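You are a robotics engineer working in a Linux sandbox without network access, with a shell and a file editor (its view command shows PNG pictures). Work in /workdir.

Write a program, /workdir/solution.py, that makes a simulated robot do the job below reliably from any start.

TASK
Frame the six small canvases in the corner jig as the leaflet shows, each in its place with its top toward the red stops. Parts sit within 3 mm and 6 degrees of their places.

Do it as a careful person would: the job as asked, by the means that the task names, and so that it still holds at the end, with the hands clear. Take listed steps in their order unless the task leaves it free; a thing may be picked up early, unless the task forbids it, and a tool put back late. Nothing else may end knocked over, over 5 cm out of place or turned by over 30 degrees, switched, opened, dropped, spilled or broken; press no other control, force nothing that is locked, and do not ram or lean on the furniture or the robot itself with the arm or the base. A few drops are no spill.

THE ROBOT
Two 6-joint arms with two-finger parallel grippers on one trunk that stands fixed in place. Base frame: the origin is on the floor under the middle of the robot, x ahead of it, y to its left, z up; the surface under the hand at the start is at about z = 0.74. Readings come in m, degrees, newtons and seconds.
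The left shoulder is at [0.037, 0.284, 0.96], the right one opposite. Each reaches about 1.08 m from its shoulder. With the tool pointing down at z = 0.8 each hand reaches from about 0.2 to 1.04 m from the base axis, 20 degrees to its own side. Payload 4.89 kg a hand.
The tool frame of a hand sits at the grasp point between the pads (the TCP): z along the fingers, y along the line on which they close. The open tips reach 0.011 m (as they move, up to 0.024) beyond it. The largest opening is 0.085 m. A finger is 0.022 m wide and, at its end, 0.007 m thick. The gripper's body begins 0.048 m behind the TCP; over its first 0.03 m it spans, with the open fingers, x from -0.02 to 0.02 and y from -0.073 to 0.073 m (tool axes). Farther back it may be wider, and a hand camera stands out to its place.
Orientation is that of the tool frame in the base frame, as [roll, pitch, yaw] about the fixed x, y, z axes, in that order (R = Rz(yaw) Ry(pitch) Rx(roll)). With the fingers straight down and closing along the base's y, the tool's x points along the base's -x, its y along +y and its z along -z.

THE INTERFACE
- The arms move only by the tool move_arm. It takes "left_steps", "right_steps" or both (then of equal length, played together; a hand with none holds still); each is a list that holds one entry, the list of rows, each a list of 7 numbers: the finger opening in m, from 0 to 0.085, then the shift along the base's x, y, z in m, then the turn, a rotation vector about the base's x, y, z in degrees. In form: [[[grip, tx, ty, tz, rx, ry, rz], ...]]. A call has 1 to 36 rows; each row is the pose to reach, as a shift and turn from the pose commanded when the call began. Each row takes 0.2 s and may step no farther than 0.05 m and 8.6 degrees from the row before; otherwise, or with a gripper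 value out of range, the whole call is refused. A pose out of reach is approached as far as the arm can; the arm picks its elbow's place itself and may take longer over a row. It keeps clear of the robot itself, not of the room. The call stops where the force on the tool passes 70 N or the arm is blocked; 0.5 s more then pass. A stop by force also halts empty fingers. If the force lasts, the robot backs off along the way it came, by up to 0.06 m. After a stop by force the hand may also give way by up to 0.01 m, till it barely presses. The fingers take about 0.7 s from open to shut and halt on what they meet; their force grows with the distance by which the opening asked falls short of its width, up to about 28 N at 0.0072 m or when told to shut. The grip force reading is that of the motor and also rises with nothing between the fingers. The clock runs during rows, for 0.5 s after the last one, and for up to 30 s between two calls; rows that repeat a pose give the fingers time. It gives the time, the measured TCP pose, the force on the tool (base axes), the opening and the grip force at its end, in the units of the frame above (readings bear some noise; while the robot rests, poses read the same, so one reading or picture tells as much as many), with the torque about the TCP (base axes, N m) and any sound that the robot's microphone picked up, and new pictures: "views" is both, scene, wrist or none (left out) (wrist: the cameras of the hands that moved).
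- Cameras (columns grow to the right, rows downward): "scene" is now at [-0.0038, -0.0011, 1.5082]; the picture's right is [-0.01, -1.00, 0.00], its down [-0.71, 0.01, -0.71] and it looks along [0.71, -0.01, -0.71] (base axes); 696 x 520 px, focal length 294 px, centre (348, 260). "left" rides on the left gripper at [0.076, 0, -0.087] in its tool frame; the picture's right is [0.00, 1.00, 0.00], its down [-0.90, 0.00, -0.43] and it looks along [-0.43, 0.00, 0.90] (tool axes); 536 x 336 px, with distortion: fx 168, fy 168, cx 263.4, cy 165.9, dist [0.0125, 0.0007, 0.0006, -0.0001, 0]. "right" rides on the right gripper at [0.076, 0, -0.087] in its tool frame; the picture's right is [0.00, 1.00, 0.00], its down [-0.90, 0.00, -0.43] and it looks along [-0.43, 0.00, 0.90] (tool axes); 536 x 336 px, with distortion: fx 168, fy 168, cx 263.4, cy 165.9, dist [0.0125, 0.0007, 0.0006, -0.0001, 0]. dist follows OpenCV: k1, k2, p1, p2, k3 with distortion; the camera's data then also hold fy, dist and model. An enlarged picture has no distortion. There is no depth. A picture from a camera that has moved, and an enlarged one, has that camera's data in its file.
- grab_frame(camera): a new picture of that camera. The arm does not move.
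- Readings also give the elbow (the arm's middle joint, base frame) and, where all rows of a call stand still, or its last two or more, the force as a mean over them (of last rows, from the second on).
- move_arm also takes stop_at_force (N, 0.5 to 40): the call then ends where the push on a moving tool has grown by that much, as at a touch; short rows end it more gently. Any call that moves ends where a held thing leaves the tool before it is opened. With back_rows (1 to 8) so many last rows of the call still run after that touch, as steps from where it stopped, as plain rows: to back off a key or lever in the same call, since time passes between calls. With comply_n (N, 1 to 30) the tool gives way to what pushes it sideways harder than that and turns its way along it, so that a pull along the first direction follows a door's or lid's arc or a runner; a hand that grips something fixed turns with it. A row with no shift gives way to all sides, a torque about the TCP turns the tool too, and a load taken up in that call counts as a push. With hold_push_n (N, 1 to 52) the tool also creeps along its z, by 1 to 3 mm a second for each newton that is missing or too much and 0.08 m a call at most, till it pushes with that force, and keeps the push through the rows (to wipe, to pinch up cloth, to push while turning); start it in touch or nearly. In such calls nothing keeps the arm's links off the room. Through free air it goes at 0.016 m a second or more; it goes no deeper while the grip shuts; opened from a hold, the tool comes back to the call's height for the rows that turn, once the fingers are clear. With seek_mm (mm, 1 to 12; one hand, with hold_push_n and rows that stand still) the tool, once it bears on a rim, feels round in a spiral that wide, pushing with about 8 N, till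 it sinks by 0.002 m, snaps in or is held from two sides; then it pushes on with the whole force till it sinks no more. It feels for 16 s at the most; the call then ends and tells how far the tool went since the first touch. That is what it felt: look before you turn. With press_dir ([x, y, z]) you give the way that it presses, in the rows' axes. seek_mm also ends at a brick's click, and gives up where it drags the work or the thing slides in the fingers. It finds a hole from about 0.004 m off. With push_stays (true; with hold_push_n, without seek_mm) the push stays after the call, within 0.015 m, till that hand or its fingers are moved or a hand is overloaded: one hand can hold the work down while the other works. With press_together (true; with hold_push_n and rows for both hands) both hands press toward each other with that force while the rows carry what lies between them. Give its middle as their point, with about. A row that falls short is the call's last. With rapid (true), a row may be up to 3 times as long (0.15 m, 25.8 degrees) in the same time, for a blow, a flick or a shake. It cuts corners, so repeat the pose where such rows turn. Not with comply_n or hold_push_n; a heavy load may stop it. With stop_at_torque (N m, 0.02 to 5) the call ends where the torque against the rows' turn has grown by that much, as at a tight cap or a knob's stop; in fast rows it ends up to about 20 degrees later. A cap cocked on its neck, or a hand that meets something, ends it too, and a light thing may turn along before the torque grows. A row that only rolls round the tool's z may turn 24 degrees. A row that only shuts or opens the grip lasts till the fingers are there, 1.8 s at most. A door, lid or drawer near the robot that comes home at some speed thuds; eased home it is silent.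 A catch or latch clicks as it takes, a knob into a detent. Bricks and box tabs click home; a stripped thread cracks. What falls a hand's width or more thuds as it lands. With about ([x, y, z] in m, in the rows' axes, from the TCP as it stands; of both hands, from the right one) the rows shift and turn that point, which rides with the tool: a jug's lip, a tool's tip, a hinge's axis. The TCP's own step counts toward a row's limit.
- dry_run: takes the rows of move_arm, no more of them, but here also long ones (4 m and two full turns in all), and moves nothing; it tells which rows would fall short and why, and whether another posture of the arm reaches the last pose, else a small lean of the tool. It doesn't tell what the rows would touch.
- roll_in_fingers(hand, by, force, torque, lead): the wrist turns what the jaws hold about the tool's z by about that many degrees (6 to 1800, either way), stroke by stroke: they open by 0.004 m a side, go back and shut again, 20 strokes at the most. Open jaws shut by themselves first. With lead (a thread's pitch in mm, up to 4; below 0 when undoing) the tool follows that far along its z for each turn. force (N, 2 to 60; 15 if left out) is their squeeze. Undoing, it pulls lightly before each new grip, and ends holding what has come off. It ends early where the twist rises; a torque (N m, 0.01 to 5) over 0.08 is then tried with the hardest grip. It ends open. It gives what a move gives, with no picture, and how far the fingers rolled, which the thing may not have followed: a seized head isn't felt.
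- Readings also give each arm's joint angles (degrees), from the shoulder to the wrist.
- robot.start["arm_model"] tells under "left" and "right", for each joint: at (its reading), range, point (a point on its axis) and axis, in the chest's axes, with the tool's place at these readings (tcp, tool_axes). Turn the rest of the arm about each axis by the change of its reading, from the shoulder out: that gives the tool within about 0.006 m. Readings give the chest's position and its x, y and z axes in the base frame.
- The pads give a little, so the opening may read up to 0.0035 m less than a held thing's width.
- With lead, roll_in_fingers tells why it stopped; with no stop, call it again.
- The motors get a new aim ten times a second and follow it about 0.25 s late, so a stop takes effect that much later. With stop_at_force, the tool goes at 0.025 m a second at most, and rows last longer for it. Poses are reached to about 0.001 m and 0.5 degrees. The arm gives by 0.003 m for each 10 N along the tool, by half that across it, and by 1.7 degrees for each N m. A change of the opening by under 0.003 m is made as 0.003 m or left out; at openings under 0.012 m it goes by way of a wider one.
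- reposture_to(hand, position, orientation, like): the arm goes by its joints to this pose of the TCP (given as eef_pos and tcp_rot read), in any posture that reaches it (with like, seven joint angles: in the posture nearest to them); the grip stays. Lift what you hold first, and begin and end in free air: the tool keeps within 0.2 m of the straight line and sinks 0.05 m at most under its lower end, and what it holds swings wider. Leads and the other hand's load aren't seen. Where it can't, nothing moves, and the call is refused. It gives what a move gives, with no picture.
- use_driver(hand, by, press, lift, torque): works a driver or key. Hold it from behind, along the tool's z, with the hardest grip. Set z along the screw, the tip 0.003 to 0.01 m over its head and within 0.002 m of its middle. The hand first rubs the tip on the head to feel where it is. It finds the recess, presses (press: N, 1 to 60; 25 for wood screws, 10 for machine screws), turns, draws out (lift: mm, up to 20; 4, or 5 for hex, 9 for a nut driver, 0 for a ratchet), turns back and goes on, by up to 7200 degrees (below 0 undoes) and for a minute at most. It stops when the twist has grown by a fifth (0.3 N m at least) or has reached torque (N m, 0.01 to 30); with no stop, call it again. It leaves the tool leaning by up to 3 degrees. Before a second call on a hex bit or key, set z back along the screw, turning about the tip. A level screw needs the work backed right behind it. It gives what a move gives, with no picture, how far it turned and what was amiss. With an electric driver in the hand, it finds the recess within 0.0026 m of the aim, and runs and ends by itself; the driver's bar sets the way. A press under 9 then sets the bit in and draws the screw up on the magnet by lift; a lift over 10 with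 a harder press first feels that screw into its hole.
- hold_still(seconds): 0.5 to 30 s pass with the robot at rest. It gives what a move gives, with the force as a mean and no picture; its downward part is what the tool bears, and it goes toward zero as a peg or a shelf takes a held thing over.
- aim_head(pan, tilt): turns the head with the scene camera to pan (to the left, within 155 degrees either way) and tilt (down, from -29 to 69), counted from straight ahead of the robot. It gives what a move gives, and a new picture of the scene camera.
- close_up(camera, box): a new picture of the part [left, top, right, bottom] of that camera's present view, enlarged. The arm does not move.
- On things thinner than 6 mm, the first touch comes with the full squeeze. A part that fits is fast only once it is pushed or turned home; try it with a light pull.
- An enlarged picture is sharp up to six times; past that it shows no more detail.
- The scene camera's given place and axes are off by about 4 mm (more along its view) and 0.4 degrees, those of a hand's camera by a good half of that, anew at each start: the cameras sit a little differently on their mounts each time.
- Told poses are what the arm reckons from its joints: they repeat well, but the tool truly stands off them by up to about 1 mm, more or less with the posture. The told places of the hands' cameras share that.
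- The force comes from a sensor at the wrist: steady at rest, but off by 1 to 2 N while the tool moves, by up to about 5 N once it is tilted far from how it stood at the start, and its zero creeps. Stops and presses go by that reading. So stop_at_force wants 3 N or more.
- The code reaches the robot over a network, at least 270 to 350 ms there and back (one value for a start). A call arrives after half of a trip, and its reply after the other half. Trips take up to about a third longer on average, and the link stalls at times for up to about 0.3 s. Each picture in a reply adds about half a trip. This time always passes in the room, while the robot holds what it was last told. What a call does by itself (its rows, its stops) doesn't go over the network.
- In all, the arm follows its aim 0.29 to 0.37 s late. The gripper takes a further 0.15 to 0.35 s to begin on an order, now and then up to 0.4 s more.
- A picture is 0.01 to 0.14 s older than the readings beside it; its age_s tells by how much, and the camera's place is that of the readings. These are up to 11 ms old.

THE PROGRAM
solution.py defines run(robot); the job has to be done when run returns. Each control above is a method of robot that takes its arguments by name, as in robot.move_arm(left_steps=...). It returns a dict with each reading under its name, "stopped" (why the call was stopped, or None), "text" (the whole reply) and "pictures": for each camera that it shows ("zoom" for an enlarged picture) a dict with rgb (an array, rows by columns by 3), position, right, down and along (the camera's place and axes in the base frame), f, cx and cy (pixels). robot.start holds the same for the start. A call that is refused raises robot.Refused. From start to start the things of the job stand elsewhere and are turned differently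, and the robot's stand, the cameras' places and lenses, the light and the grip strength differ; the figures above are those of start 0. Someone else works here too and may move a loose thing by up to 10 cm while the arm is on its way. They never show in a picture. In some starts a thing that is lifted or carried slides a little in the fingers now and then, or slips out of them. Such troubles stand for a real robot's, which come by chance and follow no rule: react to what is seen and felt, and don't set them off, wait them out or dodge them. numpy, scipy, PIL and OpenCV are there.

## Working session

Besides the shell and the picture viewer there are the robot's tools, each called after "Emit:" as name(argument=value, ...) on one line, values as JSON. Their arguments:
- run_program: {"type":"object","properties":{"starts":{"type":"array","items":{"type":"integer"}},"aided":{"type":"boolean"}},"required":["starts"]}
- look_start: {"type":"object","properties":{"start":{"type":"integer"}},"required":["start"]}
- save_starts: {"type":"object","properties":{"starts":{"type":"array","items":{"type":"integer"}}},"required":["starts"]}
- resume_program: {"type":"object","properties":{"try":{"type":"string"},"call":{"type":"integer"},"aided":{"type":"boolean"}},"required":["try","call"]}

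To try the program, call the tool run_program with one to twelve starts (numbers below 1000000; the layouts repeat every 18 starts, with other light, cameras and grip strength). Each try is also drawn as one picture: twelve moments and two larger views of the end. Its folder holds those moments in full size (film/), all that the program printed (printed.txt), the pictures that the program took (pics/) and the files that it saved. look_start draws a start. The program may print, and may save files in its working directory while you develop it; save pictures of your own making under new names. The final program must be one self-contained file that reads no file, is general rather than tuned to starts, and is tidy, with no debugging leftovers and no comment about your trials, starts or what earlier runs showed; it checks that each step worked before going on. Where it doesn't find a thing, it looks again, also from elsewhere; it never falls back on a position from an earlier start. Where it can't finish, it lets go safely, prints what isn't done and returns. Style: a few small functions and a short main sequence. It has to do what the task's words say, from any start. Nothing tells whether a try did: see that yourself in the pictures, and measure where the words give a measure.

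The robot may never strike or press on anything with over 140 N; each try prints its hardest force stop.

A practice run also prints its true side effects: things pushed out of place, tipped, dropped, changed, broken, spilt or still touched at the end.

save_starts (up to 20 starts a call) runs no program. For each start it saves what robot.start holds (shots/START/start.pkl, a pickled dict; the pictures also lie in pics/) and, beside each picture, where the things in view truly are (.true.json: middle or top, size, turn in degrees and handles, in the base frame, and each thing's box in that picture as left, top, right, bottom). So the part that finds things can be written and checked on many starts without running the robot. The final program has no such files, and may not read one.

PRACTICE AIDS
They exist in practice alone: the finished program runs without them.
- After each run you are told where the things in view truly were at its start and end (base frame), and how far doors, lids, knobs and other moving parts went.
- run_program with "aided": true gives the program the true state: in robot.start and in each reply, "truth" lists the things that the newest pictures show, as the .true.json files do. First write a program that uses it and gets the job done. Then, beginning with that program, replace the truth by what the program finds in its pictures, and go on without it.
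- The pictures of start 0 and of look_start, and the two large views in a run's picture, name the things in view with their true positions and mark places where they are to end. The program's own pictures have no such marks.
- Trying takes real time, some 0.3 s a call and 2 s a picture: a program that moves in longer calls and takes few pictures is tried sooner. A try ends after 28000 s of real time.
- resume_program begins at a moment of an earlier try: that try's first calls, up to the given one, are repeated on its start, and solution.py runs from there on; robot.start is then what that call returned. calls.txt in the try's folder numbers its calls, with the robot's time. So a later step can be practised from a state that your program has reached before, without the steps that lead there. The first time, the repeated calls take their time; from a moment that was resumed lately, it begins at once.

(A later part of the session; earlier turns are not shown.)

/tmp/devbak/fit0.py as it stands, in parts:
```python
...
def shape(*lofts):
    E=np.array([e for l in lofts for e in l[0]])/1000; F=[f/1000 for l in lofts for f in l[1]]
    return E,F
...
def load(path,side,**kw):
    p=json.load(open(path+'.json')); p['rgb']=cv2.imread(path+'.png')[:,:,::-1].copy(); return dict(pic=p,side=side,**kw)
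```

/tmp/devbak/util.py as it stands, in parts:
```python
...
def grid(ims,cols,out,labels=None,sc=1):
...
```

Emit:
run_program(starts=[100,101,102,103,104,105])

```text
start 100: the program ran to its end; ended at 884 s after 481 calls; force stops 0; side effects: none; picture: runs/044_start100/film.png
truly, at the start (base frame, m): long frame bar middle [0.673, 0.074, 0.752], turned 1.0 degrees; short frame bar middle [0.878, 0.303, 0.752], turned -65.0 degrees; long frame bar middle [0.668, -0.277, 0.752], turned 2.0 degrees; short frame bar middle [0.63, -0.37, 0.752], turned 2.0 degrees; bow tie key middle [0.576, -0.196, 0.747], turned -176.0 degrees; bow tie key middle [0.526, -0.3, 0.747], turned 107.0 degrees; bow tie key middle [0.781, 0.222, 0.747], turned -112.0 degrees; bow tie key middle [0.585, 0.152, 0.747], turned 147.0 degrees; mounting batten middle [0.636, 0.284, 0.748], turned 4.0 degrees; mounting batten middle [0.649, -0.523, 0.748], turned 1.0 degrees; dandelion canvas middle [0.888, -0.332, 0.751], turned -3.0 degrees; zebra canvas middle [0.841, -0.443, 0.748], turned -169.0 degrees; ladybird canvas middle [0.738, 0.381, 0.751], turned -107.0 degrees; leopard canvas middle [0.645, 0.402, 0.748], turned -24.0 degrees; ginkgo canvas middle [0.996, -0.361, 0.748], turned -41.0 degrees; knot canvas middle [0.696, 0.188, 0.75], turned -107.0 degrees
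truly, at the end (base frame, m): long frame bar middle [0.636, -0.105, 0.761], turned -90.0 degrees; short frame bar middle [0.715, -0.01, 0.761], turned 180.0 degrees; long frame bar middle [0.794, -0.105, 0.761], turned 90.0 degrees; short frame bar middle [0.714, -0.2, 0.761], turned 0.0 degrees; bow tie key middle [0.786, -0.192, 0.756], turned -137.0 degrees; bow tie key middle [0.644, -0.192, 0.756], turned 135.0 degrees; bow tie key middle [0.644, -0.018, 0.756], turned -135.0 degrees; bow tie key middle [0.786, -0.018, 0.756], turned 135.0 degrees; mounting batten middle [0.672, -0.105, 0.765], turned -90.0 degrees; mounting batten middle [0.756, -0.105, 0.765], turned 90.0 degrees; dandelion canvas middle [0.756, -0.039, 0.776], turned -90.0 degrees; zebra canvas middle [0.756, -0.105, 0.773], turned -90.0 degrees; ladybird canvas middle [0.756, -0.171, 0.776], turned -90.0 degrees; leopard canvas middle [0.672, -0.039, 0.773], turned -90.0 degrees; ginkgo canvas middle [0.672, -0.105, 0.773], turned -90.0 degrees; knot canvas middle [0.672, -0.171, 0.775], turned -90.0 degrees
Setback: the long bar is not where it was seen
Setback: the right arm did not arrive: stopped in row 7 (right hand): the held thing left the tool; the commanded pose is now the measured one
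All six canvases are framed.

start 101: the program ran to its end; ended at 1008 s after 574 calls; force stops 0; side effects: none; picture: runs/044_start101/film.png
truly, at the start (base frame, m): long frame bar middle [0.66, 0.09, 0.752], turned -1.0 degrees; short frame bar middle [0.684, 0.159, 0.752], turned 1.0 degrees; long frame bar middle [0.659, -0.307, 0.752], turned 1.0 degrees; short frame bar middle [0.665, -0.371, 0.752], turned 0.0 degrees; bow tie key middle [0.856, -0.465, 0.747], turned -162.0 degrees; bow tie key middle [0.834, -0.298, 0.747], turned 38.0 degrees; bow tie key middle [0.989, 0.331, 0.747], turned -19.0 degrees; bow tie key middle [0.698, 0.304, 0.747], turned -49.0 degrees; mounting batten middle [0.648, 0.236, 0.748], turned 4.0 degrees; mounting batten middle [0.63, -0.483, 0.748], turned -1.0 degrees; dandelion canvas middle [0.788, -0.529, 0.751], turned -25.0 degrees; zebra canvas middle [0.838, -0.358, 0.748], turned -87.0 degrees; ladybird canvas middle [0.72, 0.377, 0.751], turned 50.0 degrees; leopard canvas middle [0.893, 0.259, 0.748], turned 60.0 degrees; ginkgo canvas middle [0.95, -0.431, 0.748], turned -44.0 degrees; knot canvas middle [0.843, 0.173, 0.75], turned -89.0 degrees
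truly, at the end (base frame, m): long frame bar middle [0.636, -0.105, 0.761], turned -90.0 degrees; short frame bar middle [0.715, -0.01, 0.761], turned -180.0 degrees; long frame bar middle [0.794, -0.105, 0.761], turned 90.0 degrees; short frame bar middle [0.716, -0.2, 0.761], turned 0.0 degrees; bow tie key middle [0.644, -0.018, 0.756], turned -135.0 degrees; bow tie key middle [0.787, -0.192, 0.756], turned 45.0 degrees; bow tie key middle [0.645, -0.192, 0.756], turned -44.0 degrees; bow tie key middle [0.786, -0.018, 0.756], turned -45.0 degrees; mounting batten middle [0.673, -0.106, 0.765], turned -90.0 degrees; mounting batten middle [0.757, -0.105, 0.765], turned 90.0 degrees; dandelion canvas middle [0.757, -0.039, 0.776], turned -90.0 degrees; zebra canvas middle [0.757, -0.105, 0.773], turned -90.0 degrees; ladybird canvas middle [0.757, -0.171, 0.776], turned -90.0 degrees; leopard canvas middle [0.672, -0.04, 0.773], turned -90.0 degrees; ginkgo canvas middle [0.673, -0.106, 0.773], turned -90.0 degrees; knot canvas middle [0.673, -0.172, 0.775], turned -90.0 degrees
Setback: the right arm did not arrive: stopped in row 3 (right hand): the held thing left the tool; the commanded pose is now the measured one
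Setback: the right arm did not arrive: stopped in row 7 (right hand): the held thing left the tool; the commanded pose is now the measured one
Setback: the left arm did not arrive: stopped in row 8 (left hand): the held thing left the tool; the commanded pose is now the measured one
All six canvases are framed.

start 102: the program ran to its end; ended at 929 s after 516 calls; force stops 0; side effects: none; picture: runs/044_start102/film.png
truly, at the start (base frame, m): long frame bar middle [0.77, 0.087, 0.752], turned -1.0 degrees; short frame bar middle [0.717, 0.185, 0.752], turned 4.0 degrees; long frame bar middle [0.603, -0.183, 0.752], turned 93.0 degrees; short frame bar middle [0.747, -0.303, 0.752], turned 28.0 degrees; bow tie key middle [0.745, -0.537, 0.747], turned -96.0 degrees; bow tie key middle [0.591, -0.543, 0.747], turned -162.0 degrees; bow tie key middle [0.791, 0.264, 0.747], turned 75.0 degrees; bow tie key middle [0.932, 0.184, 0.747], turned 130.0 degrees; mounting batten middle [0.634, 0.378, 0.748], turned -79.0 degrees; mounting batten middle [0.74, -0.421, 0.748], turned 3.0 degrees; dandelion canvas middle [0.85, -0.515, 0.751], turned -140.0 degrees; zebra canvas middle [0.899, -0.345, 0.748], turned -93.0 degrees; ladybird canvas middle [0.892, 0.249, 0.751], turned 74.0 degrees; leopard canvas middle [0.918, 0.346, 0.748], turned -26.0 degrees; ginkgo canvas middle [0.989, -0.414, 0.748], turned -90.0 degrees; knot canvas middle [0.803, 0.397, 0.75], turned -65.0 degrees
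truly, at the end (base frame, m): long frame bar middle [0.686, -0.105, 0.761], turned -90.0 degrees; short frame bar middle [0.765, -0.01, 0.761], turned -180.0 degrees; long frame bar middle [0.844, -0.105, 0.761], turned 90.0 degrees; short frame bar middle [0.765, -0.2, 0.761], turned 0.0 degrees; bow tie key middle [0.694, -0.018, 0.756], turned 45.0 degrees; bow tie key middle [0.836, -0.018, 0.756], turned 134.0 degrees; mounting batten middle [0.722, -0.105, 0.765], turned -90.0 degrees; mounting batten middle [0.806, -0.104, 0.765], turned 90.0 degrees; dandelion canvas middle [0.807, -0.038, 0.776], turned -90.0 degrees; zebra canvas middle [0.806, -0.104, 0.773], turned -90.0 degrees; ladybird canvas middle [0.807, -0.17, 0.776], turned -90.0 degrees; leopard canvas middle [0.722, -0.039, 0.773], turned -90.0 degrees; ginkgo canvas middle [0.723, -0.105, 0.773], turned -90.0 degrees; knot canvas middle [0.722, -0.171, 0.775], turned -90.0 degrees
Setback: the batten is not where it was seen
All six canvases are framed.

start 103: the program ran to its end; ended at 1063 s after 554 calls; force stops 0; side effects: none; picture: runs/044_start103/film.png
truly, at the start (base frame, m): long frame bar middle [0.703, 0.08, 0.752], turned -4.0 degrees; short frame bar middle [0.583, -0.138, 0.752], turned -88.0 degrees; long frame bar middle [0.718, -0.337, 0.752], turned -7.0 degrees; short frame bar middle [0.703, -0.433, 0.752], turned 2.0 degrees; bow tie key middle [0.798, -0.611, 0.747], turned -170.0 degrees; bow tie key middle [1.089, -0.467, 0.747], turned -162.0 degrees; bow tie key middle [0.92, 0.271, 0.747], turned 115.0 degrees; bow tie key middle [0.819, 0.277, 0.747], turned -85.0 degrees; mounting batten middle [0.736, 0.199, 0.748],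 turned 5.0 degrees; mounting batten middle [0.741, -0.519, 0.748], turned -5.0 degrees; dandelion canvas middle [0.905, -0.566, 0.751], turned -85.0 degrees; zebra canvas middle [1.007, -0.492, 0.748], turned 42.0 degrees; ladybird canvas middle [0.983, 0.125, 0.751], turned 40.0 degrees; leopard canvas middle [0.718, 0.304, 0.748], turned 108.0 degrees; ginkgo canvas middle [0.874, -0.435, 0.748], turned -106.0 degrees; knot canvas middle [0.885, 0.1, 0.75], turned -95.0 degrees
truly, at the end (base frame, m): long frame bar middle [0.686, -0.155, 0.761], turned -90.0 degrees; short frame bar middle [0.765, -0.06, 0.761], turned -180.0 degrees; long frame bar middle [0.844, -0.155, 0.761], turned 90.0 degrees; short frame bar middle [0.766, -0.25, 0.761], turned 0.0 degrees; bow tie key middle [0.836, -0.242, 0.756], turned -135.0 degrees; bow tie key middle [0.694, -0.242, 0.756], turned 135.0 degrees; bow tie key middle [0.836, -0.068, 0.756], turned 135.0 degrees; bow tie key middle [0.694, -0.068, 0.756], turned -136.0 degrees; mounting batten middle [0.723, -0.155, 0.765], turned -90.0 degrees; mounting batten middle [0.807, -0.155, 0.765], turned 90.0 degrees; dandelion canvas middle [0.807, -0.089, 0.776], turned -90.0 degrees; zebra canvas middle [0.807, -0.155, 0.773], turned 90.0 degrees; ladybird canvas middle [0.807, -0.221, 0.776], turned -90.0 degrees; leopard canvas middle [0.723, -0.089, 0.773], turned -90.0 degrees; ginkgo canvas middle [0.723, -0.155, 0.773], turned -90.0 degrees; knot canvas middle [0.723, -0.221, 0.775], turned -90.0 degrees
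Setback: the left arm did not arrive: stopped in row 17 (left hand): the held thing left the tool; the commanded pose is now the measured one
All six canvases are framed.

start 104: the program ran to its end; ended at 936 s after 498 calls; force stops 0; side effects: none; picture: runs/044_start104/film.png
truly, at the start (base frame, m): long frame bar middle [0.552, -0.011, 0.752], turned 1.0 degrees; short frame bar middle [0.565, 0.058, 0.752], turned 1.0 degrees; long frame bar middle [0.546, -0.368, 0.752], turned 0.0 degrees; short frame bar middle [0.556, -0.456, 0.752], turned -4.0 degrees; bow tie key middle [0.706, -0.402, 0.747], turned -16.0 degrees; bow tie key middle [0.424, -0.555, 0.747], turned 139.0 degrees; bow tie key middle [0.849, 0.089, 0.747], turned -28.0 degrees; bow tie key middle [0.548, 0.283, 0.747], turned 172.0 degrees; mounting batten middle [0.548, 0.172, 0.748], turned 17.0 degrees; mounting batten middle [0.565, -0.55, 0.748], turned 0.0 degrees; dandelion canvas middle [0.474, -0.637, 0.751], turned 142.0 degrees; zebra canvas middle [0.847, -0.477, 0.748], turned 176.0 degrees; ladybird canvas middle [0.739, 0.146, 0.751], turned 89.0 degrees; leopard canvas middle [0.712, 0.27, 0.748], turned -21.0 degrees; ginkgo canvas middle [0.765, -0.586, 0.748], turned 106.0 degrees; knot canvas middle [0.725, -0.008, 0.75], turned -168.0 degrees
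truly, at the end (base frame, m): long frame bar middle [0.536, -0.205, 0.761], turned -90.0 degrees; short frame bar middle [0.616, -0.11, 0.761], turned 180.0 degrees; long frame bar middle [0.694, -0.205, 0.761], turned 90.0 degrees; short frame bar middle [0.615, -0.3, 0.761], turned 0.0 degrees; bow tie key middle [0.686, -0.292, 0.756], turned 45.0 degrees; bow tie key middle [0.686, -0.118, 0.756], turned -45.0 degrees; bow tie key middle [0.544, -0.292, 0.756], turned 135.0 degrees; mounting batten middle [0.574, -0.205, 0.765], turned -90.0 degrees; mounting batten middle [0.657, -0.205, 0.765], turned 90.0 degrees; dandelion canvas middle [0.657, -0.139, 0.776], turned -90.0 degrees; zebra canvas middle [0.657, -0.205, 0.773], turned -90.0 degrees; ladybird canvas middle [0.658, -0.271, 0.776], turned -90.0 degrees; leopard canvas middle [0.574, -0.139, 0.773], turned -90.0 degrees; ginkgo canvas middle [0.573, -0.205, 0.773], turned -90.0 degrees; knot canvas middle [0.573, -0.271, 0.775], turned -90.0 degrees
Setback: the bow tie key was not gripped
Setback: the right arm did not arrive: stopped in row 7 (right hand): the held thing left the tool; the commanded pose is now the measured one
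All six canvases are framed.

start 105: the program ran to its end; ended at 942 s after 535 calls; force stops 0; side effects: none; picture: runs/044_start105/film.png
truly, at the start (base frame, m): long frame bar middle [0.645, 0.066, 0.752], turned 3.0 degrees; short frame bar middle [0.663, 0.149, 0.752], turned -2.0 degrees; long frame bar middle [0.646, -0.303, 0.752], turned -3.0 degrees; short frame bar middle [0.656, -0.379, 0.752], turned -4.0 degrees; bow tie key middle [0.727, -0.516, 0.747], turned -176.0 degrees; bow tie key middle [0.655, -0.511, 0.747], turned -35.0 degrees; bow tie key middle [0.796, 0.098, 0.747], turned 75.0 degrees; bow tie key middle [0.559, 0.303, 0.747], turned 17.0 degrees; mounting batten middle [0.635, 0.236, 0.748], turned -1.0 degrees; mounting batten middle [0.682, -0.455, 0.748], turned 2.0 degrees; dandelion canvas middle [0.815, -0.312, 0.751], turned 2.0 degrees; zebra canvas middle [0.982, -0.413, 0.748], turned 98.0 degrees; ladybird canvas middle [0.662, 0.364, 0.751], turned 96.0 degrees; leopard canvas middle [0.839, 0.301, 0.748], turned 100.0 degrees; ginkgo canvas middle [0.871, -0.395, 0.748], turned -101.0 degrees; knot canvas middle [0.822, 0.181, 0.75], turned -42.0 degrees
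truly, at the end (base frame, m): long frame bar middle [0.636, -0.105, 0.761], turned -90.0 degrees; short frame bar middle [0.715, -0.01, 0.761], turned -180.0 degrees; long frame bar middle [0.794, -0.105, 0.761], turned 90.0 degrees; short frame bar middle [0.715, -0.199, 0.761], turned 0.0 degrees; bow tie key middle [0.644, -0.018, 0.756], turned 45.0 degrees; bow tie key middle [0.786, -0.018, 0.756], turned -45.0 degrees; mounting batten middle [0.673, -0.104, 0.765], turned -90.0 degrees; mounting batten middle [0.757, -0.105, 0.765], turned 90.0 degrees; dandelion canvas middle [0.757, -0.039, 0.776], turned -90.0 degrees; zebra canvas middle [0.757, -0.105, 0.773], turned 90.0 degrees; ladybird canvas middle [0.757, -0.171, 0.776], turned -90.0 degrees; leopard canvas middle [0.672, -0.038, 0.773], turned -90.0 degrees; ginkgo canvas middle [0.672, -0.104, 0.773], turned -90.0 degrees; knot canvas middle [0.672, -0.17, 0.775], turned -90.0 degrees
Setback: the canvas is not where it was seen
Setback: the right arm did not arrive: stopped in row 2 (right hand): the held thing left the tool; the commanded pose is now the measured one
All six canvases are framed.
```

```bash
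cd /workdir; ls runs/044_start102/film | head -20; ls runs/044_start102/pics | tail -6; ls runs/044_start102 | head
```

```text
00_0s.png
01_55s.png
02_79s.png
03_114s.png
04_169s.png
05_212s.png
06_301s.png
07_374s.png
08_522s.png
09_719s.png
10_797s.png
11_929s.png
562_zoom.json
562_zoom.png
564_zoom.json
564_zoom.png
566_zoom.json
566_zoom.png
calls.txt
film
film.png
pics
printed.txt
solution.py
```

View /workdir/runs/044_start102/film.png

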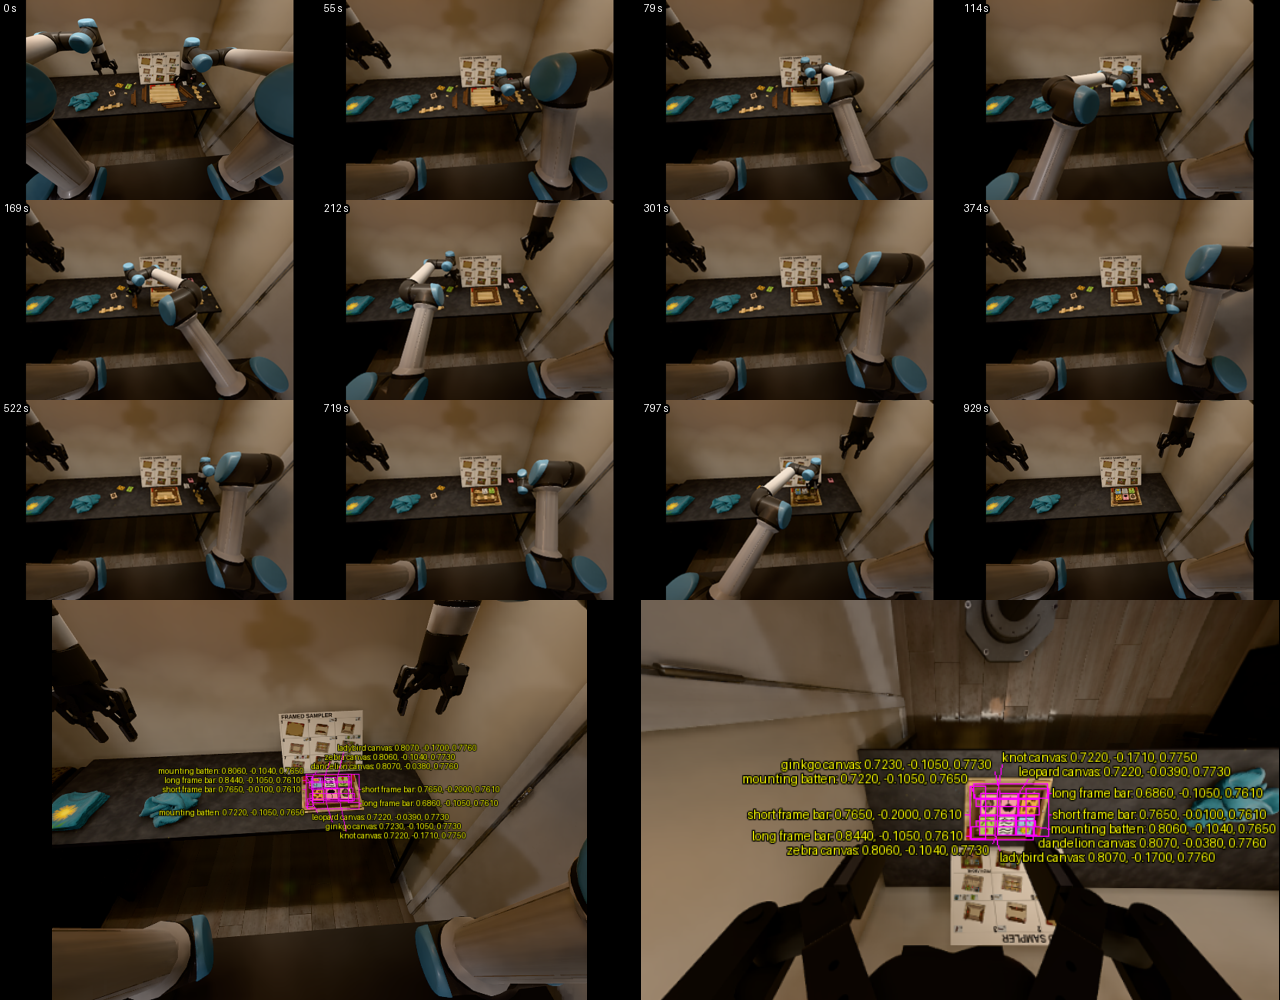

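```bash
cd /workdir/dev; cat > endsheet.py <<'E'
import sys,glob,json; from util import *
ims=[];labs=[]
for d in sorted(sum([glob.glob('/workdir/runs/'+a+'*') for a in sys.argv[1:]],[])):
    js=sorted(glob.glob(d+'/pics/*_zoom.json'),key=lambda p:int(p.split('/')[-1].split('_')[0]))
    for j in js[::-1]:
        c=json.load(open(j))
        if c['f']<300: break
    ims.append(cv2.imread(j[:-5]+'.png')[:,:,::-1]); labs.append(d.split('_')[-1]+' '+j.split('/')[-1][:3])
ims=[cv2.resize(i,None,fx=800/i.shape[1],fy=800/i.shape[1],interpolation=cv2.INTER_CUBIC) for i in ims]
grid(ims,2,'/tmp/g.png',labels=labs,sc=1)
E
python3 endsheet.py 044
```

```text
(no output)
```

View /tmp/g.png

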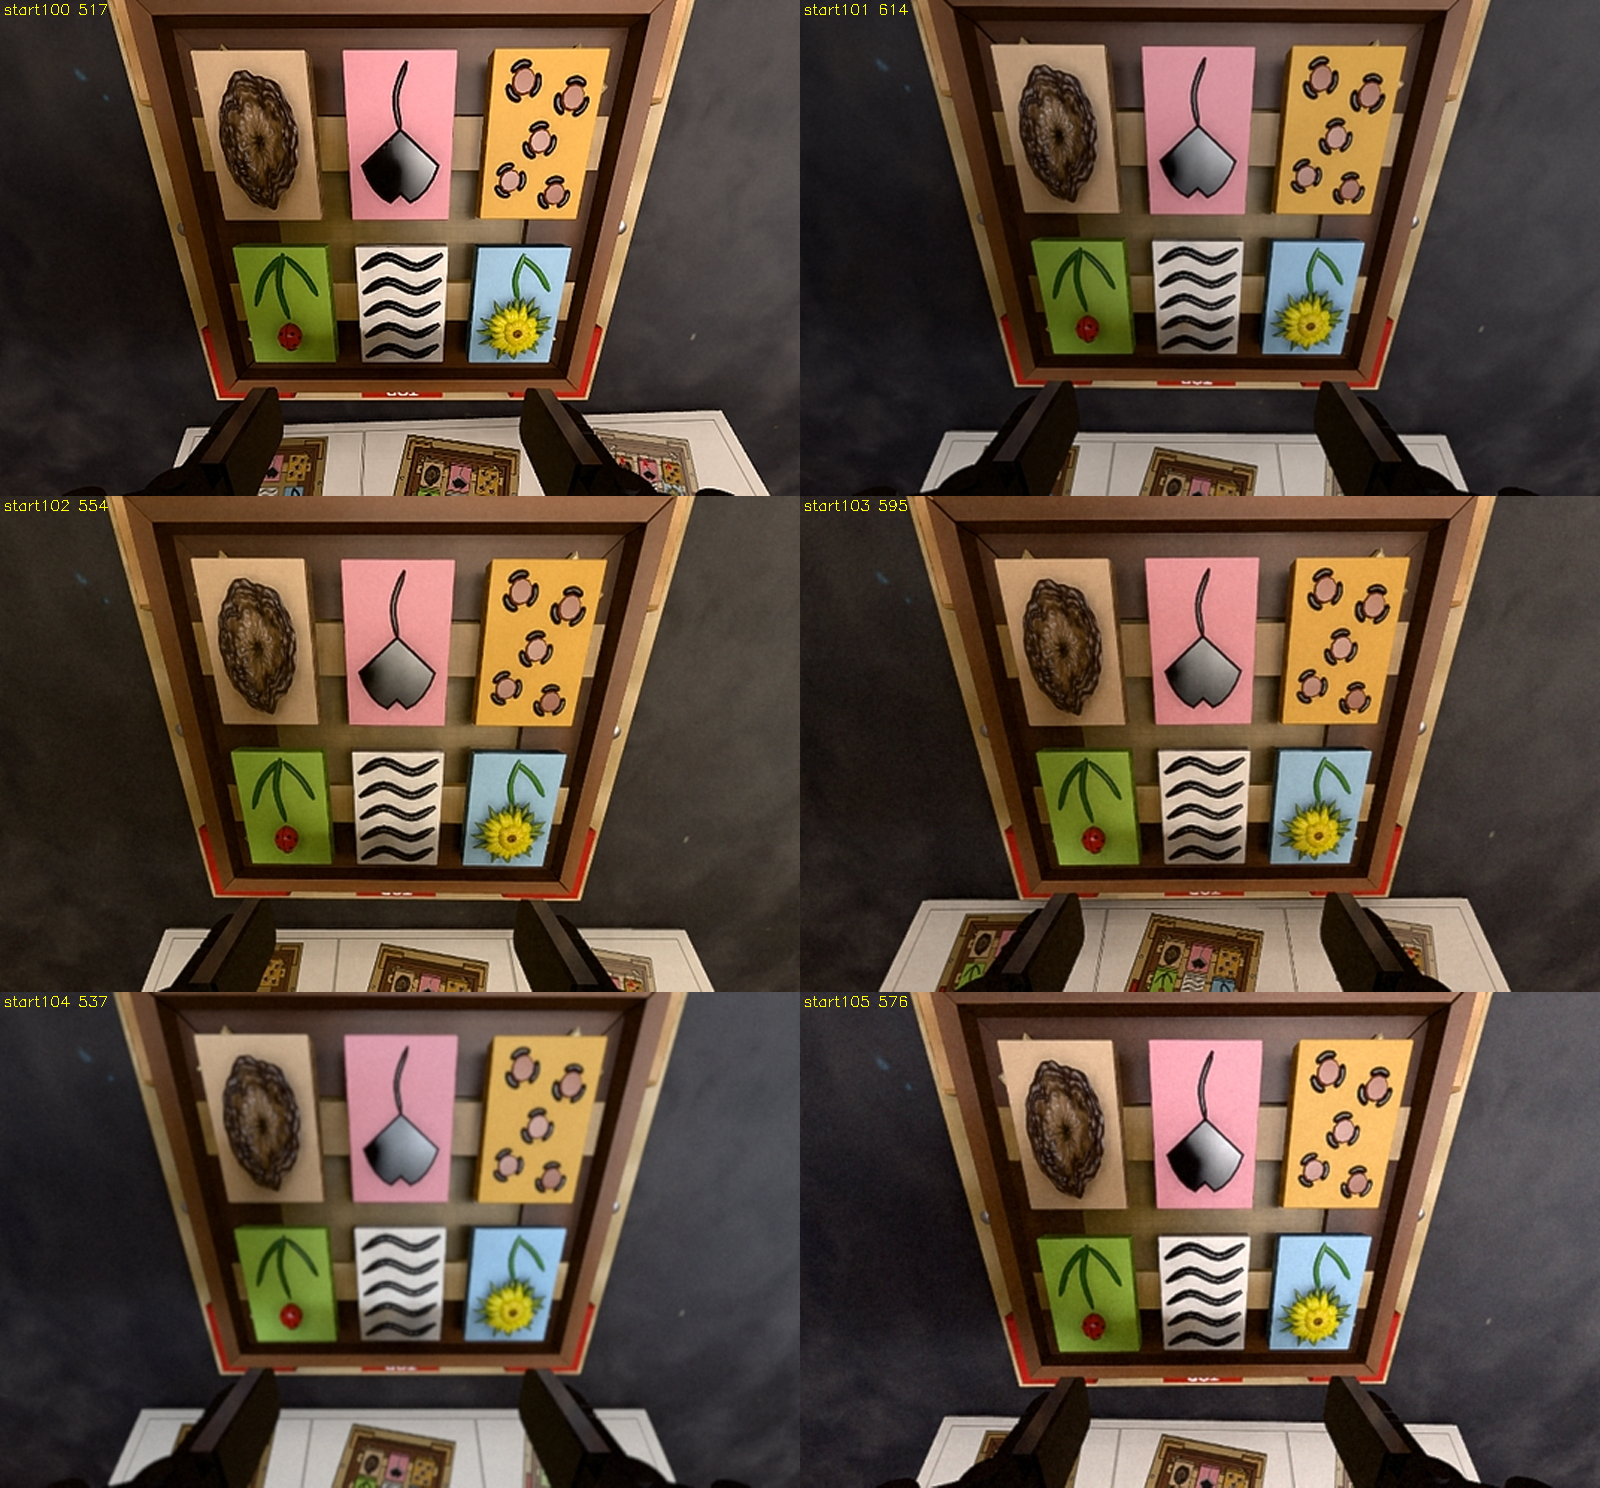

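```bash
cd /workdir/dev; cat > keysheet.py <<'E'
import sys,glob,json; from util import *
# usage: run:jx,jy ...
rows=[];labs=[]
for a in sys.argv[1:]:
    r,j=a.split(':'); jx,jy=map(float,j.split(','))
    d=glob.glob('/workdir/runs/'+r)[0]
    js=sorted(glob.glob(d+'/pics/*_zoom.json'),key=lambda p:int(p.split('/')[-1].split('_')[0]))
    C=[json.load(open(j)) for j in js]
    for sx in(1,-1):
        for sy in(1,-1):
            p=np.array([jx+sx*.071,jy+sy*.087,.757]); best=None
            for j,c in zip(js,C):
                q=p-c['position']; z=q@c['along']; 
                if z<=0 or z>.3: continue
                u=np.array([q@c['right'],q@c['down']])/z*c['f']+[c['cx'],c['cy']]
                if c['f']>600 and np.abs(u-[268*0+c.get('width',0)*0,0]).max()<2000:
                    im=None; w,h=1072,672
                    if best is None or True:
                        im=cv2.imread(j[:-5]+'.png'); h,w=im.shape[:2]
                        if abs(u[0]-w/2)<w*.08 and abs(u[1]-h/2)<h*.12: best=(im,u,j,c['f']/z)
            if best is None: rows.append(np.zeros((200,200,3),np.uint8)); labs.append('none'); continue
            im,u,j,s=best; k=200/(.05*s)
            M=np.array([[k,0,100-k*u[0]],[0,k,100-k*u[1]]]); rows.append(cv2.warpAffine(im,M,(200,200),flags=cv2.INTER_AREA)[:,:,::-1]); labs.append(r[-3:]+' '+j.split('/')[-1][:3])
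grid(rows,8,'/tmp/g.png',labels=labs,sc=1)
E
python3 keysheet.py 044_start100:0.715,-0.105 044_start101:0.715,-0.105 044_start102:0.765,-0.105 044_start103:0.765,-0.155 044_start104:0.615,-0.205 044_start105:0.715,-0.105
cat > zeb.py <<'E'
import sys,glob,json; from util import *
rows=[];labs=[]
for a in sys.argv[1:]:
    r,j=a.split(':'); jx,jy,yaw=map(float,j.split(','))
    d=glob.glob('/workdir/runs/'+r)[0]
    js=sorted(glob.glob(d+'/pics/*_zoom.json'),key=lambda p:int(p.split('/')[-1].split('_')[0]))
    p=np.array([jx+.042,jy,.779])
    for j in js[::-1]:
        c=json.load(open(j)); q=p-c['position']; z=q@c['along']
        u=np.array([q@c['right'],q@c['down']])/z*c['f']+[c['cx'],c['cy']]
        im=cv2.imread(j[:-5]+'.png'); h,w=im.shape[:2]
        if c['f']>350 and z<.3 and abs(u[0]-w/2)<w*.1 and abs(u[1]-h/2)<h*.15: break
    X,Y=np.meshgrid(np.arange(.045,-.045,-.00015),np.arange(.033,-.033,-.00015),indexing='ij')
    Q=np.stack([X,Y,0*X],-1)+p-c['position']; Z=Q@c['along']
    U=np.stack([Q@c['right'],Q@c['down']],-1)/Z[...,None]*c['f']+[c['cx']-.5,c['cy']-.5]
    rows.append(cv2.remap(im,np.float32(U),None,cv2.INTER_CUBIC)[:,:,::-1]); labs.append(r[-3:]+' yaw %d'%yaw)
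grid(rows,3,'/tmp/z.png',labels=labs,sc=1)
E
python3 zeb.py 044_start100:0.7145,-0.105,-90 044_start101:0.715,-0.105,-90 044_start102:0.7645,-0.1045,-90 044_start103:0.765,-0.155,90 044_start104:0.615,-0.205,-90 044_start105:0.715,-0.105,90
```

```text
(no output)
```

View /tmp/g.png

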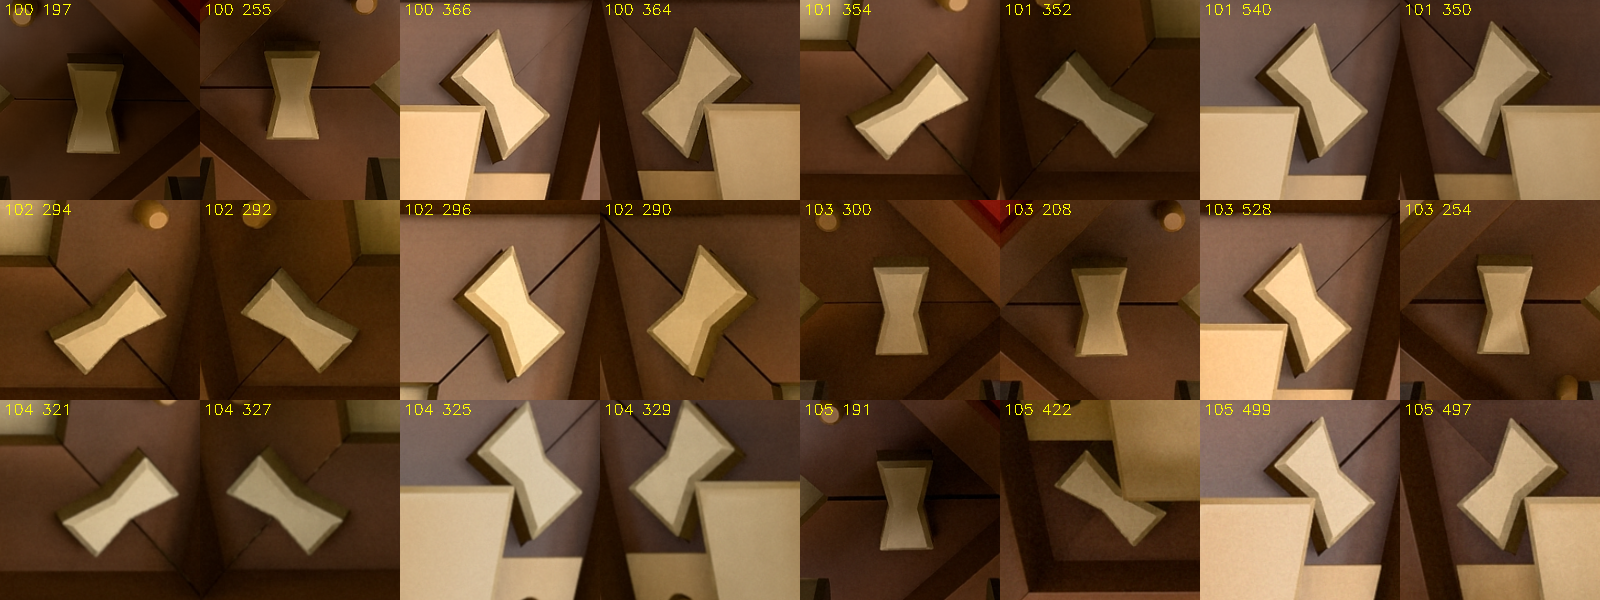

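View /tmp/z.png

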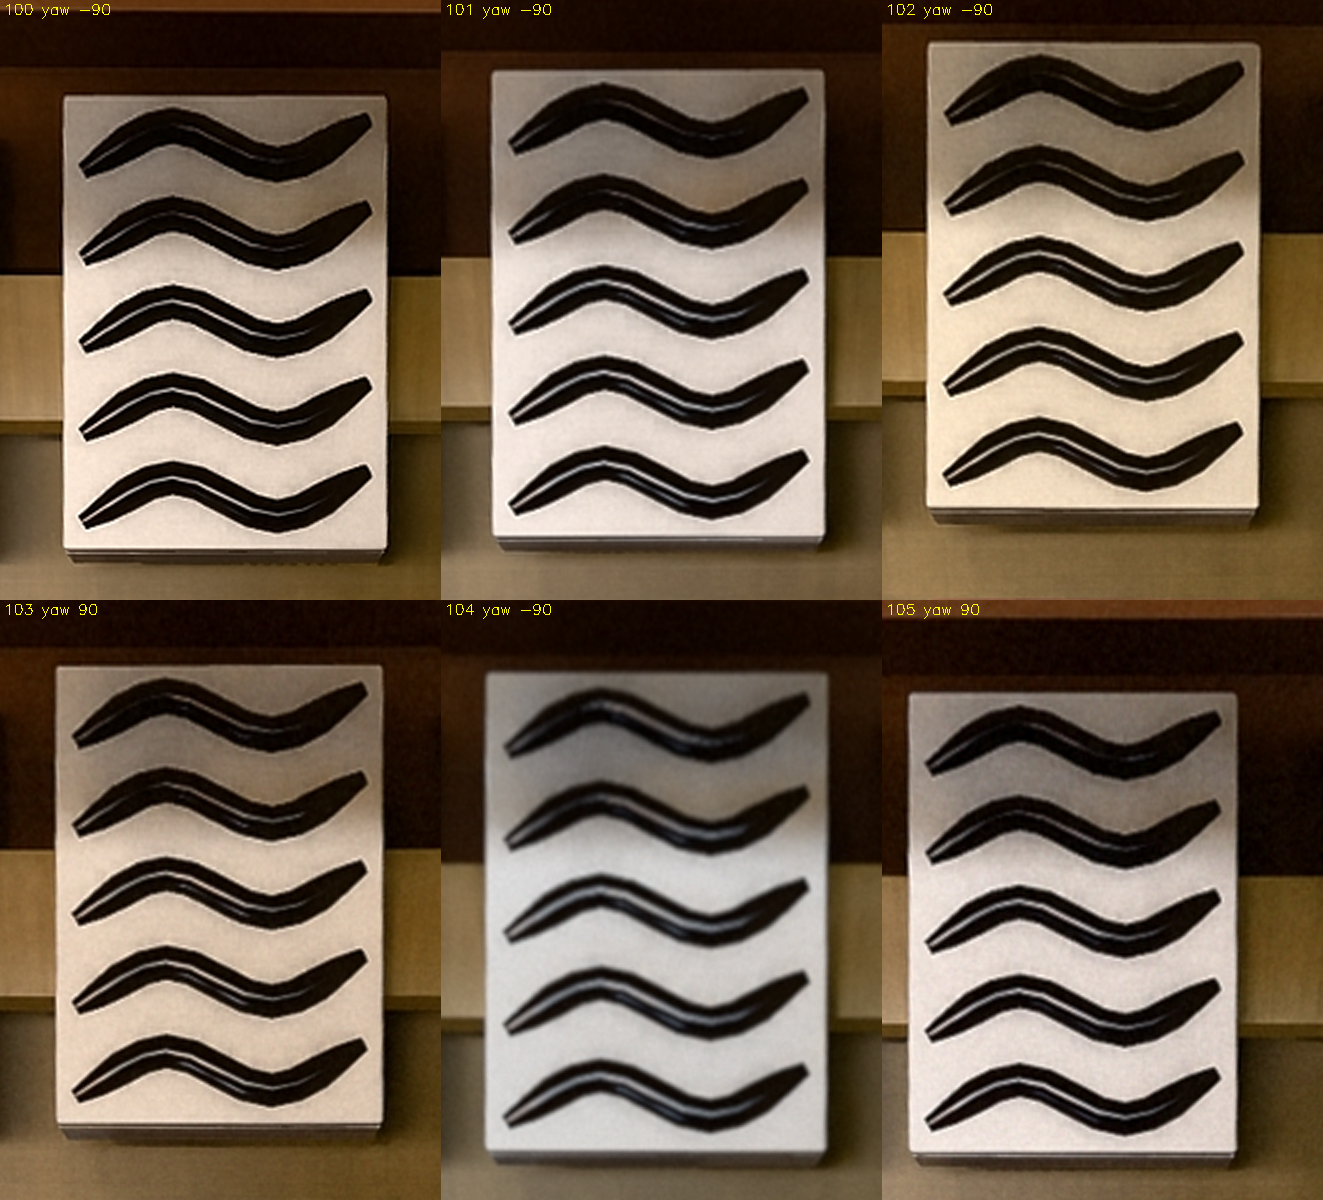

